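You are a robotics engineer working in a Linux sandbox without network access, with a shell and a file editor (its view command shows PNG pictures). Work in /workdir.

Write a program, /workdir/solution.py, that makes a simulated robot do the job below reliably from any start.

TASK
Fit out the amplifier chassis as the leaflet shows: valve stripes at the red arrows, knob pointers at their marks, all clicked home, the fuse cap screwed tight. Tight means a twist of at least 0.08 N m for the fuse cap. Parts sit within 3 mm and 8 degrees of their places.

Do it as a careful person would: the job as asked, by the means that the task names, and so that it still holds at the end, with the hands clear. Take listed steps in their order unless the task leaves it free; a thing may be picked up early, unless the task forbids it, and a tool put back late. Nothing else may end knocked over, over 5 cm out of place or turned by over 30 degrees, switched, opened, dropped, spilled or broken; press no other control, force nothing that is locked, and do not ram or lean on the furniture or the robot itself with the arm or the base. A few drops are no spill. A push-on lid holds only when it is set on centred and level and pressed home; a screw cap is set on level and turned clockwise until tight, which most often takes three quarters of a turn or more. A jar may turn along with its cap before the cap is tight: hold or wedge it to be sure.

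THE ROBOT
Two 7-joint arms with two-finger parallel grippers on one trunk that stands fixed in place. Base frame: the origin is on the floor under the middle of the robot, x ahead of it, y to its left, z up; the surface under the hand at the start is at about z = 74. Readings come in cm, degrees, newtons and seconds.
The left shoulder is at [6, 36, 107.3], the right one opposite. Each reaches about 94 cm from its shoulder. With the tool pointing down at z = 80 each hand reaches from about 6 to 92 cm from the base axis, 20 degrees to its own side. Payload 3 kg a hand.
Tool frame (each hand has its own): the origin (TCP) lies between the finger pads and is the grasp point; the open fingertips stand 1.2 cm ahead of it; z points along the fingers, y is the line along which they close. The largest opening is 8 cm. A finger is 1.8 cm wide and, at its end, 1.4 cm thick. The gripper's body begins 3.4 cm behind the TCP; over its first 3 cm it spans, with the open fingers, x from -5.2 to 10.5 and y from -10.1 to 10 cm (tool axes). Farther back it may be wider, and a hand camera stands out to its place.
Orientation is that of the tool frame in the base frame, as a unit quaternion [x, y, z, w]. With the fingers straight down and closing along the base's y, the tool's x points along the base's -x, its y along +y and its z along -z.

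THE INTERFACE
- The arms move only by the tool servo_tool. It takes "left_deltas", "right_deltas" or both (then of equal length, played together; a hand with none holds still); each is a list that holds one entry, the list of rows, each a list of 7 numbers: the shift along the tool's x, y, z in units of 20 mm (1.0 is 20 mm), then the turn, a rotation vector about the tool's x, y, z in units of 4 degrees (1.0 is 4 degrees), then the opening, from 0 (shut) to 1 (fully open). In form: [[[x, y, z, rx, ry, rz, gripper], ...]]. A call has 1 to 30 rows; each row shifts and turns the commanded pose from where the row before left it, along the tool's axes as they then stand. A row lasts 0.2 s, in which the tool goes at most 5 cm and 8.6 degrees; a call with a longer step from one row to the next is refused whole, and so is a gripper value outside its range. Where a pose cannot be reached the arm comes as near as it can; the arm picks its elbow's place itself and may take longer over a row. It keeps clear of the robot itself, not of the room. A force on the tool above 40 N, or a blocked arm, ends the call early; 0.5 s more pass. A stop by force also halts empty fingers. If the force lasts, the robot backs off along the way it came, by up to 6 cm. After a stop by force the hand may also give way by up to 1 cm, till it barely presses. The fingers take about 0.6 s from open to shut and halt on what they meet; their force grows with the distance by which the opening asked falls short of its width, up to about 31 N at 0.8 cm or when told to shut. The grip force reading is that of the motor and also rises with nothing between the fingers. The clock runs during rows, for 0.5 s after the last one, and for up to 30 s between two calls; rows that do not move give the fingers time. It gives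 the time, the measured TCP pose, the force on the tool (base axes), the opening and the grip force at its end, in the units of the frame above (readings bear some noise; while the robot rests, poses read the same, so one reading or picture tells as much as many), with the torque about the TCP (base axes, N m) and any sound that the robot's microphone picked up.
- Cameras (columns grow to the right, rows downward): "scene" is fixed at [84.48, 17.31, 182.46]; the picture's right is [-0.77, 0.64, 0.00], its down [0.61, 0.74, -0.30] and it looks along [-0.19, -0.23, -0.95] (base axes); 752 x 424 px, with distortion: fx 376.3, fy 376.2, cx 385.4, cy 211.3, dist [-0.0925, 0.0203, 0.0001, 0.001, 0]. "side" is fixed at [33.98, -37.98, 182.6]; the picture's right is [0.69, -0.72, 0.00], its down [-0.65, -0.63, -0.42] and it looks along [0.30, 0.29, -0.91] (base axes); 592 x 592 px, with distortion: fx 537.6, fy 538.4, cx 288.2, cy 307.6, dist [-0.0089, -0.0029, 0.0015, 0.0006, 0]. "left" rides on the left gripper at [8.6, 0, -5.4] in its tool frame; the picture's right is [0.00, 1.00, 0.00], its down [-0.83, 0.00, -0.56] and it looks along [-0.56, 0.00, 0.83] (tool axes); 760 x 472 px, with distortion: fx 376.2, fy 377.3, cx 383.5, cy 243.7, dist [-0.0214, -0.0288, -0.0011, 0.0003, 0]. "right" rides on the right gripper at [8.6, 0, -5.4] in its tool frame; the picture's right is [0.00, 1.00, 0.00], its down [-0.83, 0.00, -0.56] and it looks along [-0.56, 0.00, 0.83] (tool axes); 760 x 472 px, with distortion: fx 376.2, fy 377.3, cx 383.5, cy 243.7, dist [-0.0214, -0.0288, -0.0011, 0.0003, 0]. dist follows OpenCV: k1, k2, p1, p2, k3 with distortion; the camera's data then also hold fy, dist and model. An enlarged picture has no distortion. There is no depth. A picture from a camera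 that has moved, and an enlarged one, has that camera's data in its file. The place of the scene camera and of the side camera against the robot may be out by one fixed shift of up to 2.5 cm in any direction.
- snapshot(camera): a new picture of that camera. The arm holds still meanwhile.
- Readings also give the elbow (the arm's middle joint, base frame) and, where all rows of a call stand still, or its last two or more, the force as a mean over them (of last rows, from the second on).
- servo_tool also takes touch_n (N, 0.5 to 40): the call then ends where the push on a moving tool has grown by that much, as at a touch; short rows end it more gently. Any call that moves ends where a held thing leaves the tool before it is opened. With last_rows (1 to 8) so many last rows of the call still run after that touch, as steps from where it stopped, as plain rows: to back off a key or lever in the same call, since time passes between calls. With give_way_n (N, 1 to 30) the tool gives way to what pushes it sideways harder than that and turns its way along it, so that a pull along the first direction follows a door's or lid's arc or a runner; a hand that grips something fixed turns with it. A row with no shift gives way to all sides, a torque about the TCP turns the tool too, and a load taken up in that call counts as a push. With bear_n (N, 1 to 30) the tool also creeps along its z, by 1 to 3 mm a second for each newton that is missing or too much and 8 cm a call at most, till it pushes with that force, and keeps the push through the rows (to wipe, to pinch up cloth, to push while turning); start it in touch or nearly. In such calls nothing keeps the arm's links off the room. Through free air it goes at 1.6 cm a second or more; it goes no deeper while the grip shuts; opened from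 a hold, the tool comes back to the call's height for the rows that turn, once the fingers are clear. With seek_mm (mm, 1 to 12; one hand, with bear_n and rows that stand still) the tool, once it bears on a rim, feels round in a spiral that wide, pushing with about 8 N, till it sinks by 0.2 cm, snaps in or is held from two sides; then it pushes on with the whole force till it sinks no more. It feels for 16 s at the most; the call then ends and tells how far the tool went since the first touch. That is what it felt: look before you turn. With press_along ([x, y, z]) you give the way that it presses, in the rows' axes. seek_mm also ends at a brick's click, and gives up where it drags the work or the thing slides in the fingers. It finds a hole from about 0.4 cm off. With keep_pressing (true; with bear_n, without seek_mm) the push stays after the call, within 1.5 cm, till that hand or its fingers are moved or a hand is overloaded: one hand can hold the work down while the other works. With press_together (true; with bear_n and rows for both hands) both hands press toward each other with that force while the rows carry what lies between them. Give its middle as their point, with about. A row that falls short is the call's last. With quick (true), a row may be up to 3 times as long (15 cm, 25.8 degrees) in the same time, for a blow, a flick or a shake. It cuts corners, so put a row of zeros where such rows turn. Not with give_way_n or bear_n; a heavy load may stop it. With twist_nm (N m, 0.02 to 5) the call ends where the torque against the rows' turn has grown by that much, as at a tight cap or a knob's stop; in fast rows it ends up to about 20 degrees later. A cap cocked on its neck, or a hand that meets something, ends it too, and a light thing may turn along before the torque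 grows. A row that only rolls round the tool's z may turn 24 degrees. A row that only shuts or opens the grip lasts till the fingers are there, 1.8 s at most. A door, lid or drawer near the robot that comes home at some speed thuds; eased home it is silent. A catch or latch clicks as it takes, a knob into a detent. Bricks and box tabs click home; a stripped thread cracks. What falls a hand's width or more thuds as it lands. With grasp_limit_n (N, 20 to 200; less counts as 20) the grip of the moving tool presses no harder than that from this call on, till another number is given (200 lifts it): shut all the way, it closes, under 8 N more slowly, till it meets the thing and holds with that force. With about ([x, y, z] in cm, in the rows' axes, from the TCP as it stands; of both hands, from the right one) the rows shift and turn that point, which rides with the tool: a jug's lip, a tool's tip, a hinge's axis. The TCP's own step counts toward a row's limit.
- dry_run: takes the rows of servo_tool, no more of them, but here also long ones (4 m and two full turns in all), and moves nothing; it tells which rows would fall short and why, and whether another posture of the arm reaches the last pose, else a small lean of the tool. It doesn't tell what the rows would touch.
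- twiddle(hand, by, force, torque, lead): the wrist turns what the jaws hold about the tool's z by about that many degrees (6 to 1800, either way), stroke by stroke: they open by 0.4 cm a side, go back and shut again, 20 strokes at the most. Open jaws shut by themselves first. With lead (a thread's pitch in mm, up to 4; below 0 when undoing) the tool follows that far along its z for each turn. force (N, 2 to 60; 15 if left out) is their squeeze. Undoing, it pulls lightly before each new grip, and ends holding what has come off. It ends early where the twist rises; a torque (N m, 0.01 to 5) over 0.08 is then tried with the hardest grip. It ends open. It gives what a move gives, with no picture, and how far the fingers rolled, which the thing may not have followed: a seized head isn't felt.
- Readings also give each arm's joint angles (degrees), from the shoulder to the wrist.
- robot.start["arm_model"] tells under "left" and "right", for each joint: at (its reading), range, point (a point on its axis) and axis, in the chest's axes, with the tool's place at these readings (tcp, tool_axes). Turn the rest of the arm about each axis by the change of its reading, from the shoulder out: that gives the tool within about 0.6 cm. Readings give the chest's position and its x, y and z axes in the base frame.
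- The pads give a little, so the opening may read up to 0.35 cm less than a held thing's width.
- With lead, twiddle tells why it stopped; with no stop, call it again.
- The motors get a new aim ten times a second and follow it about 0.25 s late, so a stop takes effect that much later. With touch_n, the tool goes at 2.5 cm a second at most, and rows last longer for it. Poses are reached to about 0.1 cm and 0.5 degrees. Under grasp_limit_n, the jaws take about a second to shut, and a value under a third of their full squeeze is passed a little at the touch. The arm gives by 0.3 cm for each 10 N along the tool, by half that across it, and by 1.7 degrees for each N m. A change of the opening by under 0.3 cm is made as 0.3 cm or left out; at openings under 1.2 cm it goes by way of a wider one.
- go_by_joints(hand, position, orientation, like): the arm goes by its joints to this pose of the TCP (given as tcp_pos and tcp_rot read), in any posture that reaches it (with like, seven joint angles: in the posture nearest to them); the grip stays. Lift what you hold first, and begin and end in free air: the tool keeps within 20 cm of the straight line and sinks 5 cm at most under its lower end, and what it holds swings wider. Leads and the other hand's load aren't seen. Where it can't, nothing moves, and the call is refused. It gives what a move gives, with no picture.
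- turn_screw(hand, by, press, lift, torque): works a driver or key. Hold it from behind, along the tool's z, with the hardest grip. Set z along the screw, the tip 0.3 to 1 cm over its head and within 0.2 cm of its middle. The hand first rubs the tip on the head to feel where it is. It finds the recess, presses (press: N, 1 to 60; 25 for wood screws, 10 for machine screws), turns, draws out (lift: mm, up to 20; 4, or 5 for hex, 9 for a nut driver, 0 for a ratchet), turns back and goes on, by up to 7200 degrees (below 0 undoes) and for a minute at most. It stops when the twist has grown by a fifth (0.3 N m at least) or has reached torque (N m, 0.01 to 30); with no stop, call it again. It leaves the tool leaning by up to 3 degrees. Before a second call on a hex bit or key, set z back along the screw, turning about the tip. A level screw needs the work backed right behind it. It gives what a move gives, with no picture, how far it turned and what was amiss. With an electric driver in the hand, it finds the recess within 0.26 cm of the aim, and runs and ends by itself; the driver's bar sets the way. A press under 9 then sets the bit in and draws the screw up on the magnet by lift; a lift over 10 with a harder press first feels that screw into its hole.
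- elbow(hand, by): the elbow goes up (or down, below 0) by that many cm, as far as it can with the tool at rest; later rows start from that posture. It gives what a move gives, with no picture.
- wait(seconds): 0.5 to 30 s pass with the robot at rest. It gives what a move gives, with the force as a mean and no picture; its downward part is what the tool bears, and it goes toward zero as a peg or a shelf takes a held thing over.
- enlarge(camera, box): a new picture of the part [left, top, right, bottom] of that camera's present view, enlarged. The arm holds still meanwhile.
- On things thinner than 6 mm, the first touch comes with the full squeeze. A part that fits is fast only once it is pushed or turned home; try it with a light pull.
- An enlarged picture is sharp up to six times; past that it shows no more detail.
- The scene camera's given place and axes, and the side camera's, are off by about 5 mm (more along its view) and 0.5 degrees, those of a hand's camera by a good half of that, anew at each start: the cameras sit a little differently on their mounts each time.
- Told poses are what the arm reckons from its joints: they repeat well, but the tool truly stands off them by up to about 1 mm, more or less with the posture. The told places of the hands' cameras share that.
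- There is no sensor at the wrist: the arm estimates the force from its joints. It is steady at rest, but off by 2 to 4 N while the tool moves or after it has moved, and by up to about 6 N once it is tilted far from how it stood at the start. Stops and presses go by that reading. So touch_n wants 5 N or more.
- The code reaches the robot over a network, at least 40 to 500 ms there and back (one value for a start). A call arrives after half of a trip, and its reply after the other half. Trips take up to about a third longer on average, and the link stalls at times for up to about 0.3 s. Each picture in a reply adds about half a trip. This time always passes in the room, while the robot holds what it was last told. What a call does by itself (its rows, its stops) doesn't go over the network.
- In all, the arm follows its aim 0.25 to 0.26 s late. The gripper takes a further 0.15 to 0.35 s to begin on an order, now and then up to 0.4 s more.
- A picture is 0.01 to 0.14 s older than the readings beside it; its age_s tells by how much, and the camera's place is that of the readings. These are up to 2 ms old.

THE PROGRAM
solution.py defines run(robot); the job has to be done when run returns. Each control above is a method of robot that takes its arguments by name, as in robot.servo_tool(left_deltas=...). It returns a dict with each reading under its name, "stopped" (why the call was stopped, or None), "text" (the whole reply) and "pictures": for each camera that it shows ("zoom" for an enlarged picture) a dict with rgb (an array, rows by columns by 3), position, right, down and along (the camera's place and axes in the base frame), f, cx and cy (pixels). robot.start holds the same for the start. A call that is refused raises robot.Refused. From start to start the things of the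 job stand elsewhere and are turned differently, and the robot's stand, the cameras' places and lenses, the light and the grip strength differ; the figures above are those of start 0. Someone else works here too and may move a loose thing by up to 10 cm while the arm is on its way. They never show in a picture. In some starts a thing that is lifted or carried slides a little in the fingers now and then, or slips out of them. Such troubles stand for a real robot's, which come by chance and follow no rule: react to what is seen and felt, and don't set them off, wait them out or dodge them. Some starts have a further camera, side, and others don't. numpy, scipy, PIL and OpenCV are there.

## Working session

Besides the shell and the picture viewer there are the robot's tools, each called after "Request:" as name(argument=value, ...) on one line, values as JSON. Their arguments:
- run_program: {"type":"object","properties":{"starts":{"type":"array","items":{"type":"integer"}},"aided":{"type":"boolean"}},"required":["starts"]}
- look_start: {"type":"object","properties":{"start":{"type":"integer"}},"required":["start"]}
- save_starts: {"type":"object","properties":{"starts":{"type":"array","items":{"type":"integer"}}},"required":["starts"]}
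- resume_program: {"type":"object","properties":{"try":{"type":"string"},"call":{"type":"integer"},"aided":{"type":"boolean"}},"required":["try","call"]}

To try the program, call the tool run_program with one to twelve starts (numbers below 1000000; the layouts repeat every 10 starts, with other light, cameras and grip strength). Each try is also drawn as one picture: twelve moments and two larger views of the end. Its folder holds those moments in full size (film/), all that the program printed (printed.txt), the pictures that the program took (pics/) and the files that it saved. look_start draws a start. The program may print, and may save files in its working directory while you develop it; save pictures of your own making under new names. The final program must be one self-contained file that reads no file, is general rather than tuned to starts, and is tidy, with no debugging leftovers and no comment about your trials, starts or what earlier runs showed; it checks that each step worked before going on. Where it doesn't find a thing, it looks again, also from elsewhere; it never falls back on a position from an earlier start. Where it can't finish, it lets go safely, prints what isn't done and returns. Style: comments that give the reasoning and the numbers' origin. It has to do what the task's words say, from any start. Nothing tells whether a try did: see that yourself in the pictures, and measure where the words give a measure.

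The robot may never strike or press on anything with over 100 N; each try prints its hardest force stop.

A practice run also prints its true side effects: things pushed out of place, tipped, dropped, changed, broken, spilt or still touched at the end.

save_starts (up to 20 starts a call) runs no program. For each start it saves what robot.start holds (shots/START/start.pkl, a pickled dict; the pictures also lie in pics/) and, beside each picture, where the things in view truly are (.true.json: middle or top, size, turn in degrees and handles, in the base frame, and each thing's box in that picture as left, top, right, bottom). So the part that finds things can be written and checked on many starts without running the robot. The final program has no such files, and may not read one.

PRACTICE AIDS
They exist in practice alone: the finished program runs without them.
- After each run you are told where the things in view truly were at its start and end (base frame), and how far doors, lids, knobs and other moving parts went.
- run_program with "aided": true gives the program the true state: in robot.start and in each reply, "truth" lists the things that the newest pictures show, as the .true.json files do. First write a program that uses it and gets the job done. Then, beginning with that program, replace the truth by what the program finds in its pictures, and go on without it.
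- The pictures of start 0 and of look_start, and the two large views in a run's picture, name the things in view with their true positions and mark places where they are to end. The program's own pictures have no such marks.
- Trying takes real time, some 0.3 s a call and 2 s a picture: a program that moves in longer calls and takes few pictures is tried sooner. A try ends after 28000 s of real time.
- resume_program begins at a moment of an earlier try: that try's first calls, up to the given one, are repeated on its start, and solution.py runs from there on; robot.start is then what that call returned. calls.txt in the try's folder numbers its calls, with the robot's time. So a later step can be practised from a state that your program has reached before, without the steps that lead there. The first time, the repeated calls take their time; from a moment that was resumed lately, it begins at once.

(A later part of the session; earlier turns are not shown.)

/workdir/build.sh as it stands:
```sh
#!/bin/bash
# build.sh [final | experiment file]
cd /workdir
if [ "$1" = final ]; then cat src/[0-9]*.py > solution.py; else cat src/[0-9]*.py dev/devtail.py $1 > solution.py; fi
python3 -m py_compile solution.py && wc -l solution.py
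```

View /workdir/pics/end.png

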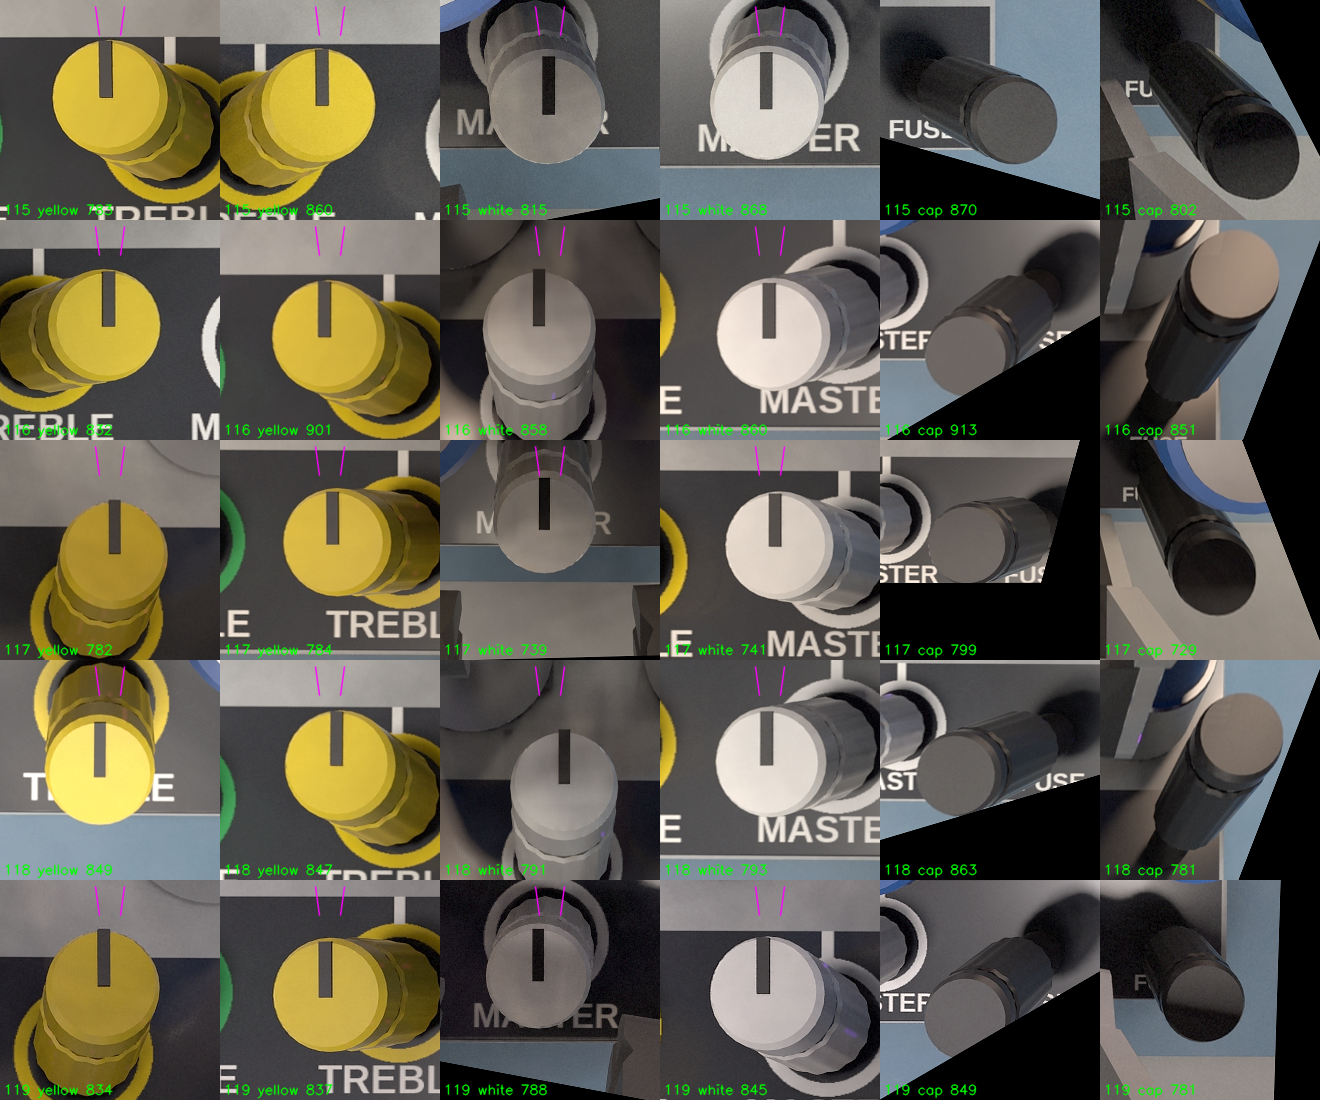

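View /workdir/runs/038_start117/film.png

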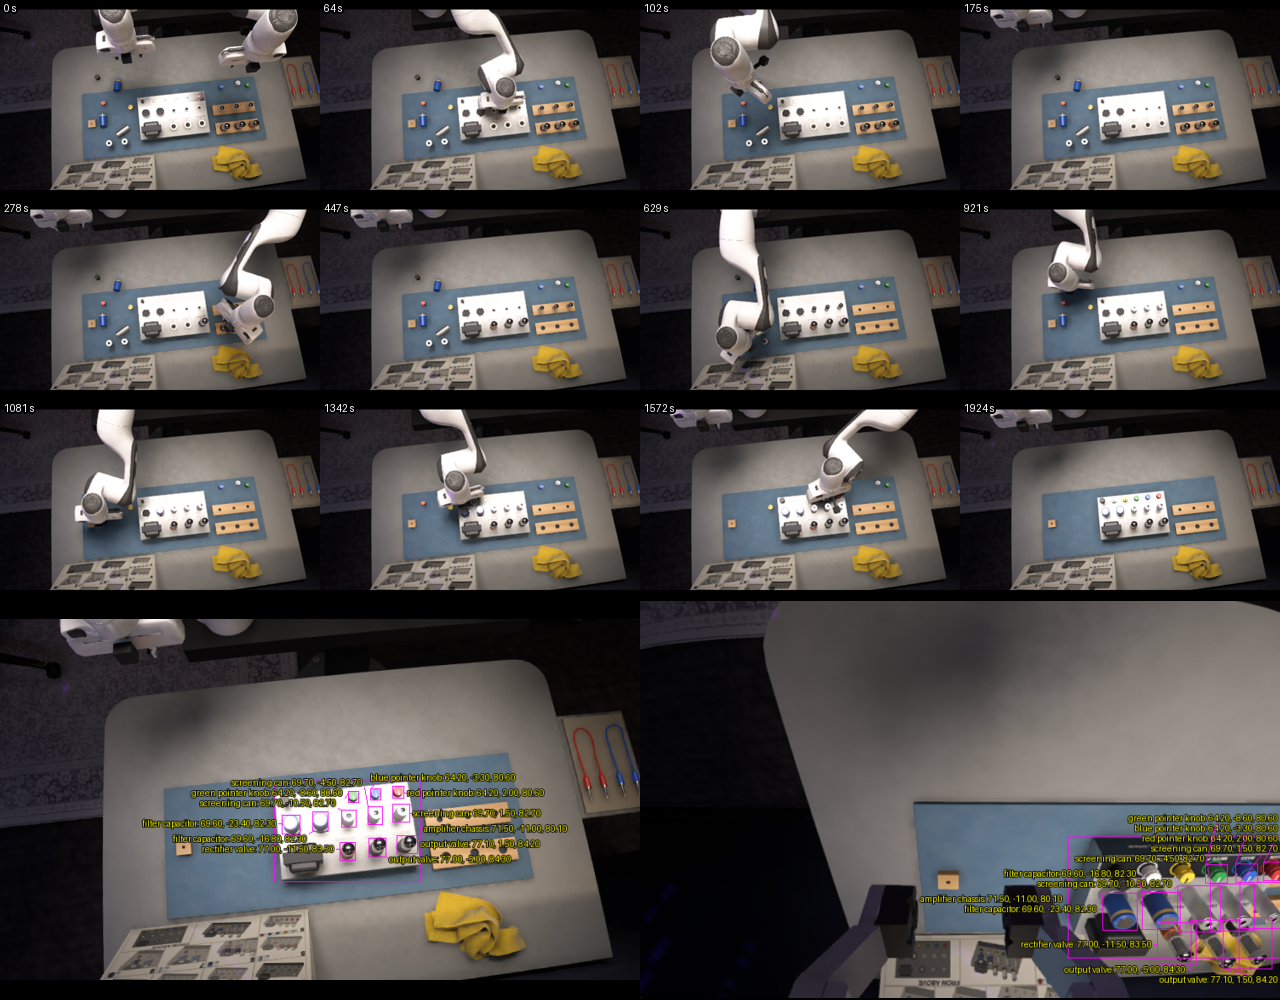

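```bash
cd /workdir && ls runs/038_start117 runs/038_start117/film; awk '{$1="";$2="";print}' runs/038_start117/calls.txt | sort | uniq -c; cat runs/038_start117/printed.txt; cat dev/devtail.py | head -130
```

```text
runs/038_start117:
calls.txt
film
film.png
pics
printed.txt
solution.py

runs/038_start117/film:
00_0s.png
01_64s.png
02_102s.png
03_175s.png
04_278s.png
05_447s.png
06_629s.png
07_921s.png
08_1081s.png
09_1342s.png
10_1572s.png
11_1924s.png
    204   s enlarge
      3   s go_by_joints
    513   s servo_tool
     18   s twiddle


# ================= DEV =================
import time, pickle, traceback, os
np.set_printoptions(precision=2, suppress=True, linewidth=220)
class Spy:
    def __init__(s, robot): s.r = robot; s.start = robot.start; s.Refused = robot.Refused; s.n = 0; s.clock = 0; s.truth = robot.start.get('truth')
    def __getattr__(s, name):
        f = getattr(s.r, name)
        def call(**kw):
            r = f(**kw); s.n += 1; s.clock = r.get('clock', s.clock); s.truth = r.get('truth') or s.truth
            if name not in ('enlarge', 'snapshot'):
                side = kw.get('hand') or ('left' if 'left_deltas' in kw else 'right')
                extra = [l[:200] for l in r['text'].split('\n') if l and not l.startswith(('left_', 'right_', 'chest', 'clock', 'left joints', 'right joints'))]
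                how = {k: v for k, v in kw.items() if 'deltas' not in k and k != 'press_along'}
                if extra or how or VERBOSE: print(f'    #{s.n} t={s.clock:.0f} {side[0]} {how or ""} p={r[side + "_tcp_pos"]} F={r[side + "_ft_force"]} o={r[side + "_opening"]} g={r[side + "_grip_force"]}', *extra, flush=True)
            return r
        return call
VERBOSE = False
SPY = None
def desc(pose): return f'{place_of(pose)} tilt {angle_between(axis_of(pose), UP):.1f}/{bearing(axis_of(pose)):.0f} spin {bearing(pose[:3, 0]):.1f}'
def wrap_method(cls, name, before=None, after=None):
    f = getattr(cls, name) if cls else globals()[name]
    def g(*a, **k):
        if before: before(*a, **k)
        r = f(*a, **k)
        if after: after(r, *a, **k)
        return r
    setattr(cls, name, g) if cls else globals().__setitem__(name, g)
def overlay(v, items, name):
    im = np.ascontiguousarray((255 * (v.rgb[:, :, ::-1] / 255.) ** 0.8).astype(np.uint8)); im[v.clear == 0] = im[v.clear == 0] * 0.6
    for shape, pose, c in items:
        X, T, w = v.outline(shape, pose[None])
        for u in v.project(X[0][w[0] > 0]):
            if abs(u).max() < 3000: cv2.circle(im, (int(u[0] * 16), int(u[1] * 16)), 22, c, -1, cv2.LINE_AA, 4)
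    cv2.imwrite(f'o{SPY.n:04d}_{name}.jpg', im)
def near_truth(place):
    t = min(SPY.truth or [], key=lambda t: norm(place - t['centre']), default=None)
    return f"| truth {t['name']} {t['centre']} tilt {t.get('tilt')} yaw {t.get('yaw')}" if t and norm(place - t['centre']) < 2 else ''
LAST = {}
def _pic(v, arm, *a): LAST['view'] = v; LAST.setdefault('views', []).append(v); del LAST['views'][:-7]
wrap_method(Arm, 'picture', after=_pic)
def keep(v, name, **more):
    pickle.dump(dict(side=v.arm.side, tool=v.tool, mount=v.arm.mount, white=v.arm.white, told=v.told, f=v.f, centre=v.centre, scale=v.scale, opening=v.arm.opening, n=SPY.n, truth=SPY.truth, **more), open(f'k{SPY.n:04d}_{name}.pkl', 'wb'))
def _held(pose, view, kind, guess):
    sc = agreement([view], kind.shape, pose[None])[0]
    d = np.linalg.inv(view.tool) @ pose; g = np.linalg.inv(view.tool) @ guess
    print(f'  held #{SPY.n} score {sc:.2f} shift {place_of(d) - place_of(g)} spin {wrap(bearing((np.linalg.inv(guess) @ pose)[:3, 0])):.1f} at {place_of(pose)}', near_truth(place_of(pose)))
    overlay(view, [(kind.shape, guess, (0, 0, 255)), (kind.shape, pose, (0, 255, 0))], 'held')
    keep(view, 'held', kind=kind.name, guess=guess)
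wrap_method(None, 'fit_held', after=_held)
def _sight(pose, view, ch):
    wire = CHASSIS.wire[view.shows(carry(ch, CHASSIS.wire[:, :3]))]
    print(f'  chassis #{SPY.n} n {len(wire)}', None if pose is None else (place_of(pose) - place_of(ch), round(float(agreement([view], Flat([wire]), pose[None])[0]), 2) if len(wire) else 0))
    if pose is None: overlay(view, [(CHASSIS, ch, (0, 0, 255))], 'chassis')
wrap_method(None, 'sight_chassis', after=_sight)
wrap_method(Scout, 'set_up', after=lambda r, job: print(f'  set up #{SPY.n} {desc(job.bench.chassis)}', [place_of(a.mount) for a in job.arms], [np.degrees(Rotation.from_matrix(a.mount[:3, :3]).as_rotvec()) for a in job.arms]))
wrap_method(Scout, 'locate', lambda job, *a: print(f'  locate #{SPY.n} from {desc(job.bench.chassis)}'), lambda r, job, *a: print(f'  located #{SPY.n} {desc(job.bench.chassis)}', near_truth(place_of(job.bench.chassis) + 0.8 * UP)))
def _study0(job, part, views=()): LAST['n'] = SPY.n; LAST['pose'] = part.pose; LAST['k'] = LAST['views'][-1] if LAST.get('views') else None; LAST['given'] = list(views)
def _study(r, job, part, views=()):
    V = LAST['views']; V = LAST['given'] + V[(V.index(LAST['k']) + 1 if LAST['k'] in V else 0):]
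    sc, fl = agreement(V, part.kind.shape, np.array([part.pose, part.pose @ frame(turn([180.0, 0, 0]))]))
    print(f'  study #{LAST["n"]}-{SPY.n} {part.kind.name} views {len(V)} score {sc:.2f}{f"/{fl:.2f}" if part.kind.topsy else ""} {desc(part.pose)} marked {part.marked} moved {part.place - place_of(LAST["pose"])}',
          f'off seat {part.place - place_of(part.seat.pose(job.bench.chassis))}' if part.seat else '', near_truth(part.place))
    if sc < 0.6:
        for i, v in enumerate(V): overlay(v, [(part.kind.shape, part.pose, (0, 255, 0))], f'study{i}')
wrap_method(Scout, 'study', _study0, _study)
def _appr(job, part, m):
    lean = lambda T: angle_between(axis_of(T), -UP)
    print(f'  move #{SPY.n} {m.arm.side} cost {m.cost:.1f} lean {lean(m.start):.0f}/{lean(m.end):.0f} w {m.width:.1f} op {m.opening:.1f} from {place_of(m.start)} to {place_of(m.end)}', 'SEAT' if m.seat else '')
wrap_method(Job, 'approach', _appr, lambda *a: _ref(*a))
wrap_method(Job, 'shove', _appr)
_bf = best_fit
def best_fit(views, shape, guesses, prior, reaches, tolerance=0.12):
    r = _bf(views, shape, guesses, prior, reaches, tolerance)
    if shape is CHASSIS_OUTLINE: print(f'  outline #{SPY.n} score {r[1]:.2f} {desc(r[0])}')
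    if reaches == (0.3, 0.2, 0.12) and len(views) == 1:
        print(f'  hover #{SPY.n} score {r[1]:.2f} shift {place_of(r[0]) - place_of(guesses[0])}')
        if r[1] < 0.6: overlay(views[0], [(shape, r[0], (0, 255, 0))], 'hover')
    return r
wrap_method(None, 'pointer_skew', after=lambda r, view, kind, pose: view.arm.load and print(f'  pointer #{SPY.n} skew', r and round(r, 1)))
class Abort(Exception): pass
def _fitted(r, job, seat):
    LAST['job'] = job
    if not job.is_done(seat):
        LAST['failed'] = LAST.get('failed', 0) + 1; print('SEAT FAILED', SEATS.index(seat))
        if LAST['failed'] > ABORT[0]: raise Abort
def _rec(job, m):
    LAST['job'] = job; LAST['troubles'] = LAST.get('troubles', 0) + 1
    if LAST['troubles'] > ABORT[1] or time.time() - T0 > ABORT[2]: raise Abort
ABORT = [1, 14, 4200]
wrap_method(Job, 'recover', _rec)
def dump_bench(b, name): pickle.dump((b.chassis, [(p.kind.name, p.pose) for p in b.parts], b.ground, b.fixed, b.bare, [(HOLDERS.index(h), p) for h, p in b.holders], b.leaflet), open(name, "wb"))
wrap_method(Job, "recover", lambda job, m: isinstance(m, Stuck) and dump_bench(job.bench, f"world_{SPY.n}.pkl"))
def dump_job(job, seat):
    import zlib
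    b = job.bench
    st = (b.chassis, [(p.kind.name, p.pose, SEATS.index(p.seat) if p.seat else None, p.fast, p.marked) for p in b.parts], b.ground, b.fixed, b.bare,
          [(HOLDERS.index(h), p) for h, p in b.holders], b.leaflet, [(a.mount, a.white, a.aperture) for a in job.arms], b.failures)
    open(f's{SPY.n:04d}_{SEATS.index(seat)}.z', 'wb').write(zlib.compress(pickle.dumps(st)))
wrap_method(Job, 'advance', dump_job)
wrap_method(Arm, 'unwind', lambda arm: print(f'  unwind #{SPY.n} {arm.side}', arm.reply[arm.side + '_joint angles']))
def _press(r, job, arm, tool, seat): print(f'  press #{SPY.n} ok {arm.load.fast} above {arm.tool[2, 3] - tool[2, 3]:.2f} off {(place_of(arm.tool) - place_of(tool))[:2]}')
wrap_method(Job, 'press', after=_press)
def _ref(r, job, part, m):
    print(f'  gripped #{SPY.n} o={m.arm.opening} hold {place_of(m.arm.hold)}')
wrap_method(Job, 'fit', lambda job, seat: job.is_done(seat) or print(f'=== {SEATS.index(seat)} {seat.kind.name} #{SPY.n} t={SPY.clock:.0f} real={time.time() - T0:.0f}', flush=True),
            _fitted)
def _anew(r, b, *a):
    print(f'found {len(b.parts)} #{SPY.n} t={SPY.clock:.0f} real={time.time() - T0:.0f} chassis {desc(b.chassis)} holders {len(b.holders)}')
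    for p in b.parts:
        if not p.seat: print('     ', p.kind.name, desc(p.pose), near_truth(p.place))
wrap_method(Bench, 'find_anew', after=_anew)
RESULT = []
_run = run
def run(robot):
    global SPY, T0
    SPY, T0 = Spy(robot), time.time()
    try: (globals().get('experiment') or _run)(SPY)
    except Abort: print('ABORTED')
    except Exception: print(traceback.format_exc())
    job = LAST.get('job')
    print('RESULT', job and ''.join('+' if job.is_done(s) else '-' for s in SEATS), 'troubles', LAST.get('troubles', 0), f't={SPY.clock:.0f} real={time.time() - T0:.0f} calls={SPY.n}')
```

```bash
cd /workdir && cp solution.py keep/final_037.py && md5sum solution.py && ./build.sh && cat dev/brief.sh
```

```text
b61b51f75e6630b25d846b164ff9d893  solution.py
2229 solution.py
#!/bin/bash
for d in runs/$1_start*; do echo "== $d"; grep -E "set up|Trouble|SEAT FAILED|Not done|RESULT|Traceback|Error|ABORT|thud|crack" $d/printed.txt | cut -c1-${W:-150}; grep -E "===|press #" $d/printed.txt | awk '/===/{printf " [%s]", $2} /press/{printf " %s%s", ($4=="True"?"+":""), $6}'; echo; grep -c "'torque': 0.15" $d/printed.txt; done
```

Request:
run_program(starts=[110,115,117], aided=true)

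```text
start 110: the program ran to its end; ended at 2146 s after 804 calls; force stops 0; side effects: none; picture: runs/039_start110/film.png
truly, at the start (base frame, cm): amplifier chassis middle [66.5, -1.0, 80.1], turned -90.0 degrees; glass fuse middle [66.0, -40.0, 76.4], turned -90.0 degrees; small valve middle [66.0, 36.0, 78.1], turned -90.0 degrees; screening can middle [71.1, -24.3, 76.2], turned 157.0 degrees; small valve middle [66.0, 29.0, 78.1], turned -90.0 degrees; screening can middle [76.5, -31.0, 78.0], turned -90.0 degrees; small valve middle [70.2, 23.6, 75.8], turned 166.0 degrees; screening can middle [78.9, -23.8, 76.2], turned 80.0 degrees; output valve middle [75.0, 29.0, 79.7], turned -65.0 degrees; output valve middle [79.9, 22.2, 76.3], turned -140.0 degrees; rectifier valve middle [75.0, 36.0, 78.9], turned -55.0 degrees; filter capacitor middle [66.5, -24.5, 77.7], turned -90.0 degrees; filter capacitor middle [40.0, -26.4, 75.8], turned 17.0 degrees; red pointer knob middle [53.6, -35.0, 75.7], turned -40.0 degrees; blue pointer knob middle [51.7, 22.4, 75.7], turned 109.0 degrees; green pointer knob middle [53.7, 38.5, 75.7], turned 49.0 degrees
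truly, at the end (base frame, cm): amplifier chassis middle [66.5, -1.0, 80.1], turned -90.0 degrees; glass fuse middle [58.9, -14.5, 81.0], turned -90.0 degrees; small valve middle [64.6, 5.5, 82.5], turned 140.0 degrees; screening can middle [64.7, -0.5, 82.7], turned 129.0 degrees; small valve middle [64.7, 11.5, 82.4], turned 179.0 degrees; screening can middle [64.7, 11.5, 82.7], turned -90.0 degrees; small valve middle [64.6, -0.5, 82.5], turned 134.0 degrees; screening can middle [64.7, 5.5, 82.7], turned 125.0 degrees; output valve middle [72.0, 11.5, 84.3], turned -91.0 degrees; output valve middle [72.0, 5.0, 84.3], turned -90.0 degrees; rectifier valve middle [72.0, -1.5, 83.5], turned -92.0 degrees; filter capacitor middle [64.6, -6.8, 82.3], turned -170.0 degrees; filter capacitor middle [64.6, -13.4, 82.3], turned -33.0 degrees; red pointer knob middle [59.2, 12.0, 80.6], turned -90.0 degrees; blue pointer knob middle [59.2, 6.7, 80.6], turned -90.0 degrees; green pointer knob middle [59.2, 1.4, 80.6], turned -90.0 degrees
  0.  ] off seat [-0.1   0.01 -0.  ] | truth output valve [72.0, 11.5, 84.3] tilt 1 yaw -91.0
  study #757-761 screening can views 2 score 0.93/0.79 [64.61 11.54 82.7 ] tilt 0.0/59 spin -0.0 marked False moved [0.01 0.09 0.  ] off seat [-0.03  0.03 -0.  ] | truth screening can [64.7, 11.5, 82.7] tilt 0 yaw -90.0
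  study #761-765 blue knob views 2 score 0.92/0.65 [59.11  6.7  80.6 ] tilt 0.0/-154 spin -0.2 marked True moved [-0.01 -0.03  0.  ] off seat [-0.04 -0.01 -0.  ] | truth blue pointer knob [59.2, 6.7, 80.6] tilt 0 yaw -90.0
  study #765-769 screening can views 2 score 0.92/0.77 [64.61  5.52 82.7 ] tilt 0.0/80 spin -0.1 marked False moved [ 0.01 -0.    0.  ] off seat [-0.03  0.01 -0.  ] | truth screening can [64.7, 5.5, 82.7] tilt 0 yaw 125.0
  study #769-773 output valve views 2 score 0.86 [71.94  5.05 84.3 ] tilt 0.0/153 spin -179.4 marked True moved [ 0.07 -0.    0.14] off seat [-0.1   0.03 -0.  ] | truth output valve [72.0, 5.0, 84.3] tilt 2 yaw -90.0
  study #773-777 green knob views 2 score 0.95/0.63 [59.09  1.49 80.6 ] tilt 0.0/96 spin 0.1 marked True moved [-0.02  0.04  0.  ] off seat [-0.06  0.08 -0.  ] | truth green pointer knob [59.2, 1.4, 80.6] tilt 0 yaw -90.0
  study #777-781 screening can views 2 score 0.89/0.72 [64.6  -0.41 82.7 ] tilt 0.0/121 spin -110.0 marked False moved [-0.04  0.14 -0.  ] off seat [-0.05  0.07 -0.  ] | truth screening can [64.7, -0.5, 82.7] tilt 0 yaw 129.0
  study #781-785 rectifier valve views 2 score 0.74 [71.97 -1.51 83.5 ] tilt 0.0/121 spin 178.9 marked True moved [-0.04 -0.02  0.  ] off seat [-0.08 -0.04 -0.  ] | truth rectifier valve [72.0, -1.5, 83.5] tilt 0 yaw -92.0
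  study #785-789 yellow knob views 2 score 0.97/0.68 [59.12 -3.87 80.6 ] tilt 0.0/-146 spin -0.2 marked True moved [-0.01  0.06 -0.  ] off seat [-0.03  0.01 -0.  ] 
  study #789-793 filter capacitor views 2 score 0.77/0.57 [64.55 -6.8  82.3 ] tilt 0.0/48 spin -79.9 marked False moved [-0.05 -0.   -0.  ] off seat [-0.11 -0.02  0.  ] | truth filter capacitor [64.6, -6.8, 82.3] tilt 0 yaw -170.0
  study #793-797 white knob views 2 score 0.87/0.64 [59.11 -9.17 80.6 ] tilt 0.0/174 spin 0.2 marked True moved [0.02 0.03 0.  ] off seat [-0.04  0.01 -0.  ] 
  study #797-801 filter capacitor views 2 score 0.71/0.54 [ 64.47 -13.33  82.3 ] tilt 1.8/70 spin -89.7 marked False moved [-0.03 -0.02 -0.  ] off seat [-0.19  0.05 -0.  ] | truth filter capacitor [64.6, -13.4, 82.3] tilt 1 yaw -33.0
RESULT ++++++++++++++++++ troubles 0 t=2146 real=1506 calls=804

start 115: the program ran to its end; ended at 2229 s after 826 calls; force stops 1, the hardest at 40 N; side effects: none; picture: runs/039_start115/film.png
truly, at the start (base frame, cm): amplifier chassis middle [71.5, 9.0, 80.1], turned -90.0 degrees; glass fuse middle [71.0, -30.0, 76.4], turned -90.0 degrees; small valve middle [71.0, 46.0, 78.1], turned -90.0 degrees; screening can middle [81.5, -14.0, 78.0], turned -90.0 degrees; small valve middle [71.0, 39.0, 78.1], turned -90.0 degrees; screening can middle [81.5, -21.0, 78.0], turned -90.0 degrees; small valve middle [70.5, 27.1, 75.8], turned -158.0 degrees; screening can middle [81.5, -28.0, 78.0], turned -90.0 degrees; output valve middle [80.0, 39.0, 79.7], turned -65.0 degrees; output valve middle [85.0, 33.0, 76.3], turned -91.0 degrees; rectifier valve middle [80.0, 46.0, 78.9], turned -55.0 degrees; filter capacitor middle [69.5, -42.7, 75.8], turned 86.0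 degrees; filter capacitor middle [70.3, -15.0, 76.5], turned 4.0 degrees; red pointer knob middle [63.0, -24.4, 75.7], turned -154.0 degrees; blue pointer knob middle [59.5, 31.9, 75.7], turned 30.0 degrees; green pointer knob middle [56.9, 51.4, 75.7], turned 76.0 degrees
truly, at the end (base frame, cm): amplifier chassis middle [71.5, 9.0, 80.1], turned -90.0 degrees; glass fuse middle [63.9, -4.4, 81.0], turned 150.0 degrees; small valve middle [69.7, 15.5, 82.5], turned 29.0 degrees; screening can middle [69.7, 9.5, 82.7], turned -110.0 degrees; small valve middle [69.7, 21.5, 82.4], turned -91.0 degrees; screening can middle [69.7, 15.5, 82.7], turned -90.0 degrees; small valve middle [69.7, 9.5, 82.5], turned -141.0 degrees; screening can middle [69.7, 21.5, 82.7], turned -86.0 degrees; output valve middle [77.1, 21.5, 84.3], turned -89.0 degrees; output valve middle [77.1, 15.1, 84.3], turned -90.0 degrees; rectifier valve middle [77.1, 8.5, 83.5], turned -90.0 degrees; filter capacitor middle [69.6, -3.4, 82.3], turned -29.0 degrees; filter capacitor middle [69.6, 3.2, 82.3], turned -171.0 degrees; red pointer knob middle [64.2, 22.0, 80.6], turned -90.0 degrees; blue pointer knob middle [64.2, 16.7, 80.6], turned -90.0 degrees; green pointer knob middle [64.2, 11.4, 80.6], turned -90.0 degrees
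03 t=2170 l  p=[76.96, 8.95, 96.86] F=[-3.4, 0.5, -0.1] o=3.0 g=0.1 stops so far: 1, the hardest at 40 N
    #805 t=2176 l  p=[75.25, 8.09, 96.83] F=[-2.0, 0.8, -0.1] o=3.0 g=0.0 stops so far: 1, the hardest at 40 N
  study #802-806 rectifier valve views 2 score 0.69 [77.13  8.7  83.53] tilt 0.0/121 spin -179.3 marked True moved [0.04 0.02 0.  ] off seat [-0.04  0.04 -0.  ] | truth rectifier valve [77.1, 8.5, 83.5] tilt 1 yaw -90.0
    #807 t=2181 l  p=[63.18, 7.83, 93.93] F=[-1.3, 0.2, 0.3] o=3.0 g=0.0 stops so far: 1, the hardest at 40 N
    #809 t=2187 l  p=[65.88, 7.29, 93.84] F=[-2.3, 0.0, -0.6] o=3.0 g=0.1 stops so far: 1, the hardest at 40 N
  study #806-810 yellow knob views 2 score 0.97/0.67 [64.26  6.31 80.63] tilt 0.0/133 spin -0.4 marked True moved [ 0.01  0.09 -0.  ] off seat [-0.01  0.05 -0.  ] 
    #811 t=2191 l  p=[70.55, 6.8, 95.27] F=[-1.6, 0.2, 0.6] o=3.0 g=0.1 stops so far: 1, the hardest at 40 N
    #813 t=2198 l  p=[67.74, 2.72, 95.56] F=[-2.2, 0.8, -1.3] o=3.0 g=0.1 stops so far: 1, the hardest at 40 N
    #815 t=2202 l  p=[68.23, 4.59, 95.61] F=[-2.3, 0.7, 0.1] o=3.0 g=0.0 stops so far: 1, the hardest at 40 N
  study #810-816 filter capacitor views 3 score 0.73/0.55 [69.7   3.32 82.33] tilt 0.0/-6 spin 60.0 marked False moved [ 0.02  0.   -0.  ] off seat [-0.06 -0.04  0.  ] | truth filter capacitor [69.6, 3.2, 82.3] tilt 0 yaw -171.0
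    #817 t=2206 l  p=[64.26, 3.02, 93.86] F=[-1.6, 0.7, 0.6] o=3.0 g=0.0 stops so far: 1, the hardest at 40 N
    #819 t=2212 l  p=[62.41, 0.37, 93.95] F=[-2.6, 0.6, 0.0] o=3.0 g=0.0 stops so far: 1, the hardest at 40 N
  study #816-820 white knob views 2 score 0.88/0.65 [64.27  0.96 80.63] tilt 0.0/136 spin -0.2 marked True moved [-0.02 -0.05  0.  ] off seat [ 0. -0. -0.] 
    #821 t=2215 l  p=[66.27, -4.28, 95.23] F=[-2.2, 0.7, 0.0] o=3.0 g=0.1 stops so far: 1, the hardest at 40 N
    #823 t=2221 l  p=[68.67, 0.2, 95.29] F=[-2.0, -0.4, 0.0] o=3.0 g=0.0 stops so far: 1, the hardest at 40 N
  study #820-824 filter capacitor views 2 score 0.84/0.57 [69.73 -3.31 82.33] tilt 0.0/70 spin 179.9 marked False moved [ 0.06 -0.06  0.  ] off seat [-0.04 -0.07  0.  ] | truth filter capacitor [69.6, -3.4, 82.3] tilt 1 yaw -29.0
    #825 t=2228 l  p=[39.65, 45.61, 107.39] F=[-2.0, -1.5, -0.5] o=3.0 g=0.0 stops so far: 1, the hardest at 40 N
    #826 t=2229 l  p=[38.17, 47.99, 107.39] F=[-1.4, -0.6, -1.0] o=3.0 g=0.1 stops so far: 1, the hardest at 40 N
RESULT ++++++++++++++++++ troubles 1 t=2229 real=1707 calls=826

start 117: the program ran to its end; ended at 1972 s after 758 calls; force stops 0; side effects: none; picture: runs/039_start117/film.png
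truly, at the start (base frame, cm): amplifier chassis middle [71.5, -11.0, 80.1], turned -90.0 degrees; glass fuse middle [71.0, -50.0, 76.4], turned -90.0 degrees; small valve middle [71.0, 26.0, 78.1], turned -90.0 degrees; screening can middle [81.5, -34.0, 78.0], turned -90.0 degrees; small valve middle [71.0, 19.0, 78.1], turned -90.0 degrees; screening can middle [81.5, -41.0, 78.0], turned -90.0 degrees; small valve middle [71.0, 12.0, 78.1], turned -90.0 degrees; screening can middle [76.0, -35.3, 76.2], turned 30.0 degrees; output valve middle [80.0, 19.0, 79.7], turned -65.0 degrees; output valve middle [80.0, 12.0, 79.7], turned -110.0 degrees; rectifier valve middle [80.0, 26.0, 78.9], turned -55.0 degrees; filter capacitor middle [53.3, -36.4, 76.2], turned -136.0 degrees; filter capacitor middle [69.9, -44.4, 76.6], turned 90.0 degrees; red pointer knob middle [61.6, -43.8, 75.7], turned 175.0 degrees; blue pointer knob middle [59.6, 14.6, 75.7], turned -13.0 degrees; green pointer knob middle [60.0, 28.2, 75.7], turned -174.0 degrees
truly, at the end (base frame, cm): amplifier chassis middle [71.5, -11.0, 80.1], turned -90.0 degrees; glass fuse middle [63.9, -24.5, 81.0], turned -90.0 degrees; small valve middle [69.7, -4.5, 82.5], turned 40.0 degrees; screening can middle [69.7, 1.5, 82.7], turned 93.0 degrees; small valve middle [69.7, 1.5, 82.5], turned -90.0 degrees; screening can middle [69.7, -4.5, 82.7], turned -90.0 degrees; small valve middle [69.7, -10.5, 82.5], turned 50.0 degrees; screening can middle [69.7, -10.5, 82.7], turned -65.0 degrees; output valve middle [77.1, 1.5, 84.2], turned -90.0 degrees; output valve middle [77.1, -5.0, 84.3], turned -91.0 degrees; rectifier valve middle [77.1, -11.5, 83.5], turned -90.0 degrees; filter capacitor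 middle [69.6, -16.8, 82.3], turned -42.0 degrees; filter capacitor middle [69.6, -23.4, 82.3], turned -131.0 degrees; red pointer knob middle [64.2, 2.0, 80.6], turned -89.0 degrees; blue pointer knob middle [64.2, -3.3, 80.6], turned -90.0 degrees; green pointer knob middle [64.2, -8.6, 80.6], turned -90.0 degrees
1 -0.  ] | truth output valve [77.1, 1.5, 84.2] tilt 0 yaw -90.0
  study #706-710 screening can views 2 score 0.96/0.83 [69.77  1.47 82.72] tilt 0.0/-137 spin 179.4 marked False moved [ 0.01  0.   -0.  ] off seat [-0.   -0.02 -0.  ] | truth screening can [69.7, 1.5, 82.7] tilt 0 yaw 93.0
  study #710-714 blue knob views 2 score 0.88/0.64 [64.28 -3.3  80.62] tilt 0.0/-167 spin -0.5 marked True moved [ 0.01 -0.05  0.  ] off seat [ 0.02  0.   -0.  ] | truth blue pointer knob [64.2, -3.3, 80.6] tilt 0 yaw -90.0
  study #714-718 screening can views 2 score 0.93/0.80 [69.77 -4.51 82.72] tilt 0.0/-174 spin -0.3 marked False moved [-0.01  0.05 -0.  ] off seat [ 0.01  0.   -0.  ] | truth screening can [69.7, -4.5, 82.7] tilt 0 yaw -90.0
  study #718-725 output valve views 3 score 0.84 [77.13 -5.02 84.32] tilt 0.0/151 spin 179.4 marked True moved [ 0.06 -0.03 -0.  ] off seat [-0.04  0.01 -0.01] | truth output valve [77.1, -5.0, 84.3] tilt 1 yaw -91.0
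  study #725-729 green knob views 2 score 0.98/0.67 [64.25 -8.61 80.62] tilt 0.0/169 spin -0.4 marked True moved [ 0.01 -0.05 -0.  ] off seat [-0.01 -0.01 -0.  ] | truth green pointer knob [64.2, -8.6, 80.6] tilt 0 yaw -90.0
  study #729-733 screening can views 2 score 0.97/0.82 [ 69.76 -10.55  82.72] tilt 0.0/15 spin -160.2 marked False moved [0.02 0.01 0.  ] off seat [ 0.01 -0.03 -0.  ] | truth screening can [69.7, -10.5, 82.7] tilt 0 yaw -65.0
  study #733-739 rectifier valve views 3 score 0.57 [ 77.11 -11.57  83.52] tilt 0.0/-122 spin 179.4 marked True moved [0.03 0.01 0.  ] off seat [-0.04 -0.04 -0.  ] | truth rectifier valve [77.1, -11.5, 83.5] tilt 1 yaw -90.0
  study #739-743 yellow knob views 2 score 0.98/0.67 [ 64.23 -13.89  80.62] tilt 0.0/166 spin -0.3 marked True moved [-0.01  0.06  0.  ] off seat [-0.02  0.01 -0.  ] 
  study #743-749 filter capacitor views 3 score 0.68/0.54 [ 69.67 -16.84  82.33] tilt 0.0/-78 spin -19.9 marked False moved [ 0.03 -0.01 -0.  ] off seat [-0.07 -0.03  0.  ] | truth filter capacitor [69.6, -16.8, 82.3] tilt 0 yaw -42.0
  study #749-753 white knob views 2 score 0.95/0.65 [ 64.2  -19.2   80.62] tilt 0.0/151 spin -0.1 marked True moved [-0.03  0.06  0.  ] off seat [-0.04  0.01 -0.  ] 
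  study #753-757 filter capacitor views 2 score 0.80/0.63 [ 69.67 -23.47  82.33] tilt 0.0/-87 spin -140.5 marked False moved [ 0.02  0.02 -0.  ] off seat [-0.06 -0.05  0.  ] | truth filter capacitor [69.6, -23.4, 82.3] tilt 1 yaw -131.0
RESULT ++++++++++++++++++ troubles 0 t=1972 real=1403 calls=758
```

```bash
cd /workdir && cp keep/final_037.py solution.py && md5sum solution.py && n=$(grep -n "stops so far" runs/039_start115/printed.txt | head -1 | cut -d: -f1) && sed -n "$((n-12)),$((n+6))p" runs/039_start115/printed.txt | cut -c1-330; bash dev/brief.sh 039
```

```text
b61b51f75e6630b25d846b164ff9d893  solution.py
  held #106 score 0.80 shift [-0.01 -0.05 -0.01] spin 0.0 at [77.05 21.64 86.62] | truth output valve [76.9, 21.4, 86.7] tilt 1 yaw -90.0
  chassis #106 n 195 (array([ 0.09,  0.16, -0.03]), 0.87)
    #108 t=271 l {'touch_n': 7.0} p=[77.38, 21.77, 88.09] F=[0.0, 0.2, -1.3] o=2.73 g=37.9 stopped in row 11 (left hand): the force on the tool changed by as much as was asked; the commanded pose now lies on the row's line, as far along as the tool got
    #109 t=276 l {'touch_n': 33.0} p=[77.24, 21.7, 87.38] F=[4.6, -2.0, 22.9] o=2.73 g=37.8 heard: snap
  press #110 ok True above -0.11 off [-0.06 -0.08]
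  study #113-119 output valve views 4 score 0.82 [77.15 21.71 84.32] tilt 0.0/164 spin -179.2 marked True moved [-0.06  0.    0.14] off seat [-0.05  0.02 -0.01] | truth output valve [77.1, 21.5, 84.3] tilt 1 yaw -89.0
=== 1 output valve #119 t=297 real=229
  study #119-126 output valve views 3 score 0.62 [84.76 33.31 76.36] tilt 92.1/-90 spin 0.3 marked False moved [-0.03  0.09  0.03]  | truth output valve [84.7, 33.0, 76.3] tilt 92 yaw -169.0
  move #126 left cost 40.3 lean 2/0 w 2.8 op 4.8 from [84.76 33.28 77.26] to [50.   -0.   76.51] 
  hover #128 score 0.43 shift [-0.02  0.01  0.  ]
  study #128-132 output valve views 2 score 0.71 [84.8  33.26 76.37] tilt 92.1/-90 spin -0.0 marked False moved [ 0.04 -0.05  0.01]  | truth output valve [84.7, 33.0, 76.3] tilt 92 yaw -169.0
    #135 t=347 l {'touch_n': 7.0} p=[84.74, 33.35, 77.55] F=[-1.2, -1.1, 1.5] o=4.74 g=0.2 stopped in row 10 (left hand): the force on the tool changed by as much as was asked; the commanded pose now lies on the row's line, as far along as the tool got
    #136 t=348 l  p=[84.72, 33.36, 77.58] F=[-0.5, -0.9, 0.2] o=3.48 g=0.0 stops so far: 1, the hardest at 40 N stopped in row 1 (left hand): the force on the tool passed its limit at 40 N (the readings are from after the stop); the commanded pose is now the measured one
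    #137 t=349 l  p=[84.72, 33.35, 77.55] F=[-0.6, -0.8, 0.4] o=4.8 g=0.1 stops so far: 1, the hardest at 40 N
Trouble: the output valve isn't between the fingers as it should be.
    #138 t=356 l  p=[80.89, 26.35, 103.28] F=[-0.7, -1.4, -1.2] o=4.8 g=0.0 stops so far: 1, the hardest at 40 N
    #139 t=357 l  p=[80.79, 26.17, 103.25] F=[-0.8, 0.3, -0.6] o=4.8 g=0.1 stops so far: 1, the hardest at 40 N
    #141 t=361 l  p=[80.07, 33.15, 103.97] F=[-1.7, -1.6, -0.4] o=4.8 g=0.1 stops so far: 1, the hardest at 40 N
    #143 t=364 l  p=[73.38, 33.17, 102.06] F=[-0.5, -0.7, 0.0] o=4.8 g=0.0 stops so far: 1, the hardest at 40 N
== runs/039_start110
  set up #31 [66.46 -1.   79.3 ] tilt 0.0/-151 spin 0.1 [array([ 0.14, -0.23,  0.02]), array([-0.05, -0.22,  0.23])] [array([ 0.53, -0.26, -0.28]), ar
RESULT ++++++++++++++++++ troubles 0 t=2146 real=1506 calls=804
 [0] +-0.09 [1] +-0.05 [2] +-0.11 [3] +-0.14 [4] +-0.02 [5] +-0.12 [6] +-0.07 [7] 0.88 0.88 0.88 +-0.04 [8] +-0.08 [9] +-0.00 [10] +0.05 [11] +-0.02 [12] +0.32 [13] +-0.06 [14] 0.89 0.88 1.07 +-0.04 [15] 0.82 +-0.06 [16] +-0.13 [17] +-0.25
17
== runs/039_start115
  set up #30 [71.57  9.1  79.33] tilt 0.0/-130 spin -0.0 [array([-0.08, -0.03,  0.31]), array([ 0.34, -0.03,  0.31])] [array([ 0.04, -0.01, -0.03]), a
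Trouble: the output valve isn't between the fingers as it should be.
RESULT ++++++++++++++++++ troubles 1 t=2229 real=1707 calls=826
 [0] +-0.11 [1] +-0.05 [2] +-0.14 [3] +-0.17 [4] +-0.12 [5] +-0.09 [6] +-0.04 [7] +-0.28 [8] 0.84 0.72 0.83 +-0.07 [9] +0.01 [10] +0.02 [11] +0.41 [12] +0.31 +0.42 +0.42 +0.43 +0.39 [13] +-0.02 [14] +0.01 [15] +-0.16 [16] +0.02 [17] +-0.09
26
== runs/039_start117
  set up #26 [ 71.56 -11.03  79.32] tilt 0.0/-174 spin -0.1 [array([-0.13, -0.03,  0.2 ]), array([ 0.08,  0.2 , -0.69])] [array([ 0.08, -0.13, -0.2 ])
RESULT ++++++++++++++++++ troubles 0 t=1972 real=1403 calls=758
 [0] +-0.17 [1] +-0.07 [2] +-0.03 [3] +-0.11 [4] +-0.12 [5] +-0.13 [6] +-0.50 [7] +-0.07 [8] 0.83 0.84 0.83 +-0.03 [9] +0.07 [10] +0.05 [11] +-0.03 [12] +0.28 [13] +-0.21 [14] -0.11 +-0.08 [15] 0.87 +-0.15 [16] 0.92 +-0.04 [17] +-0.14
17
```

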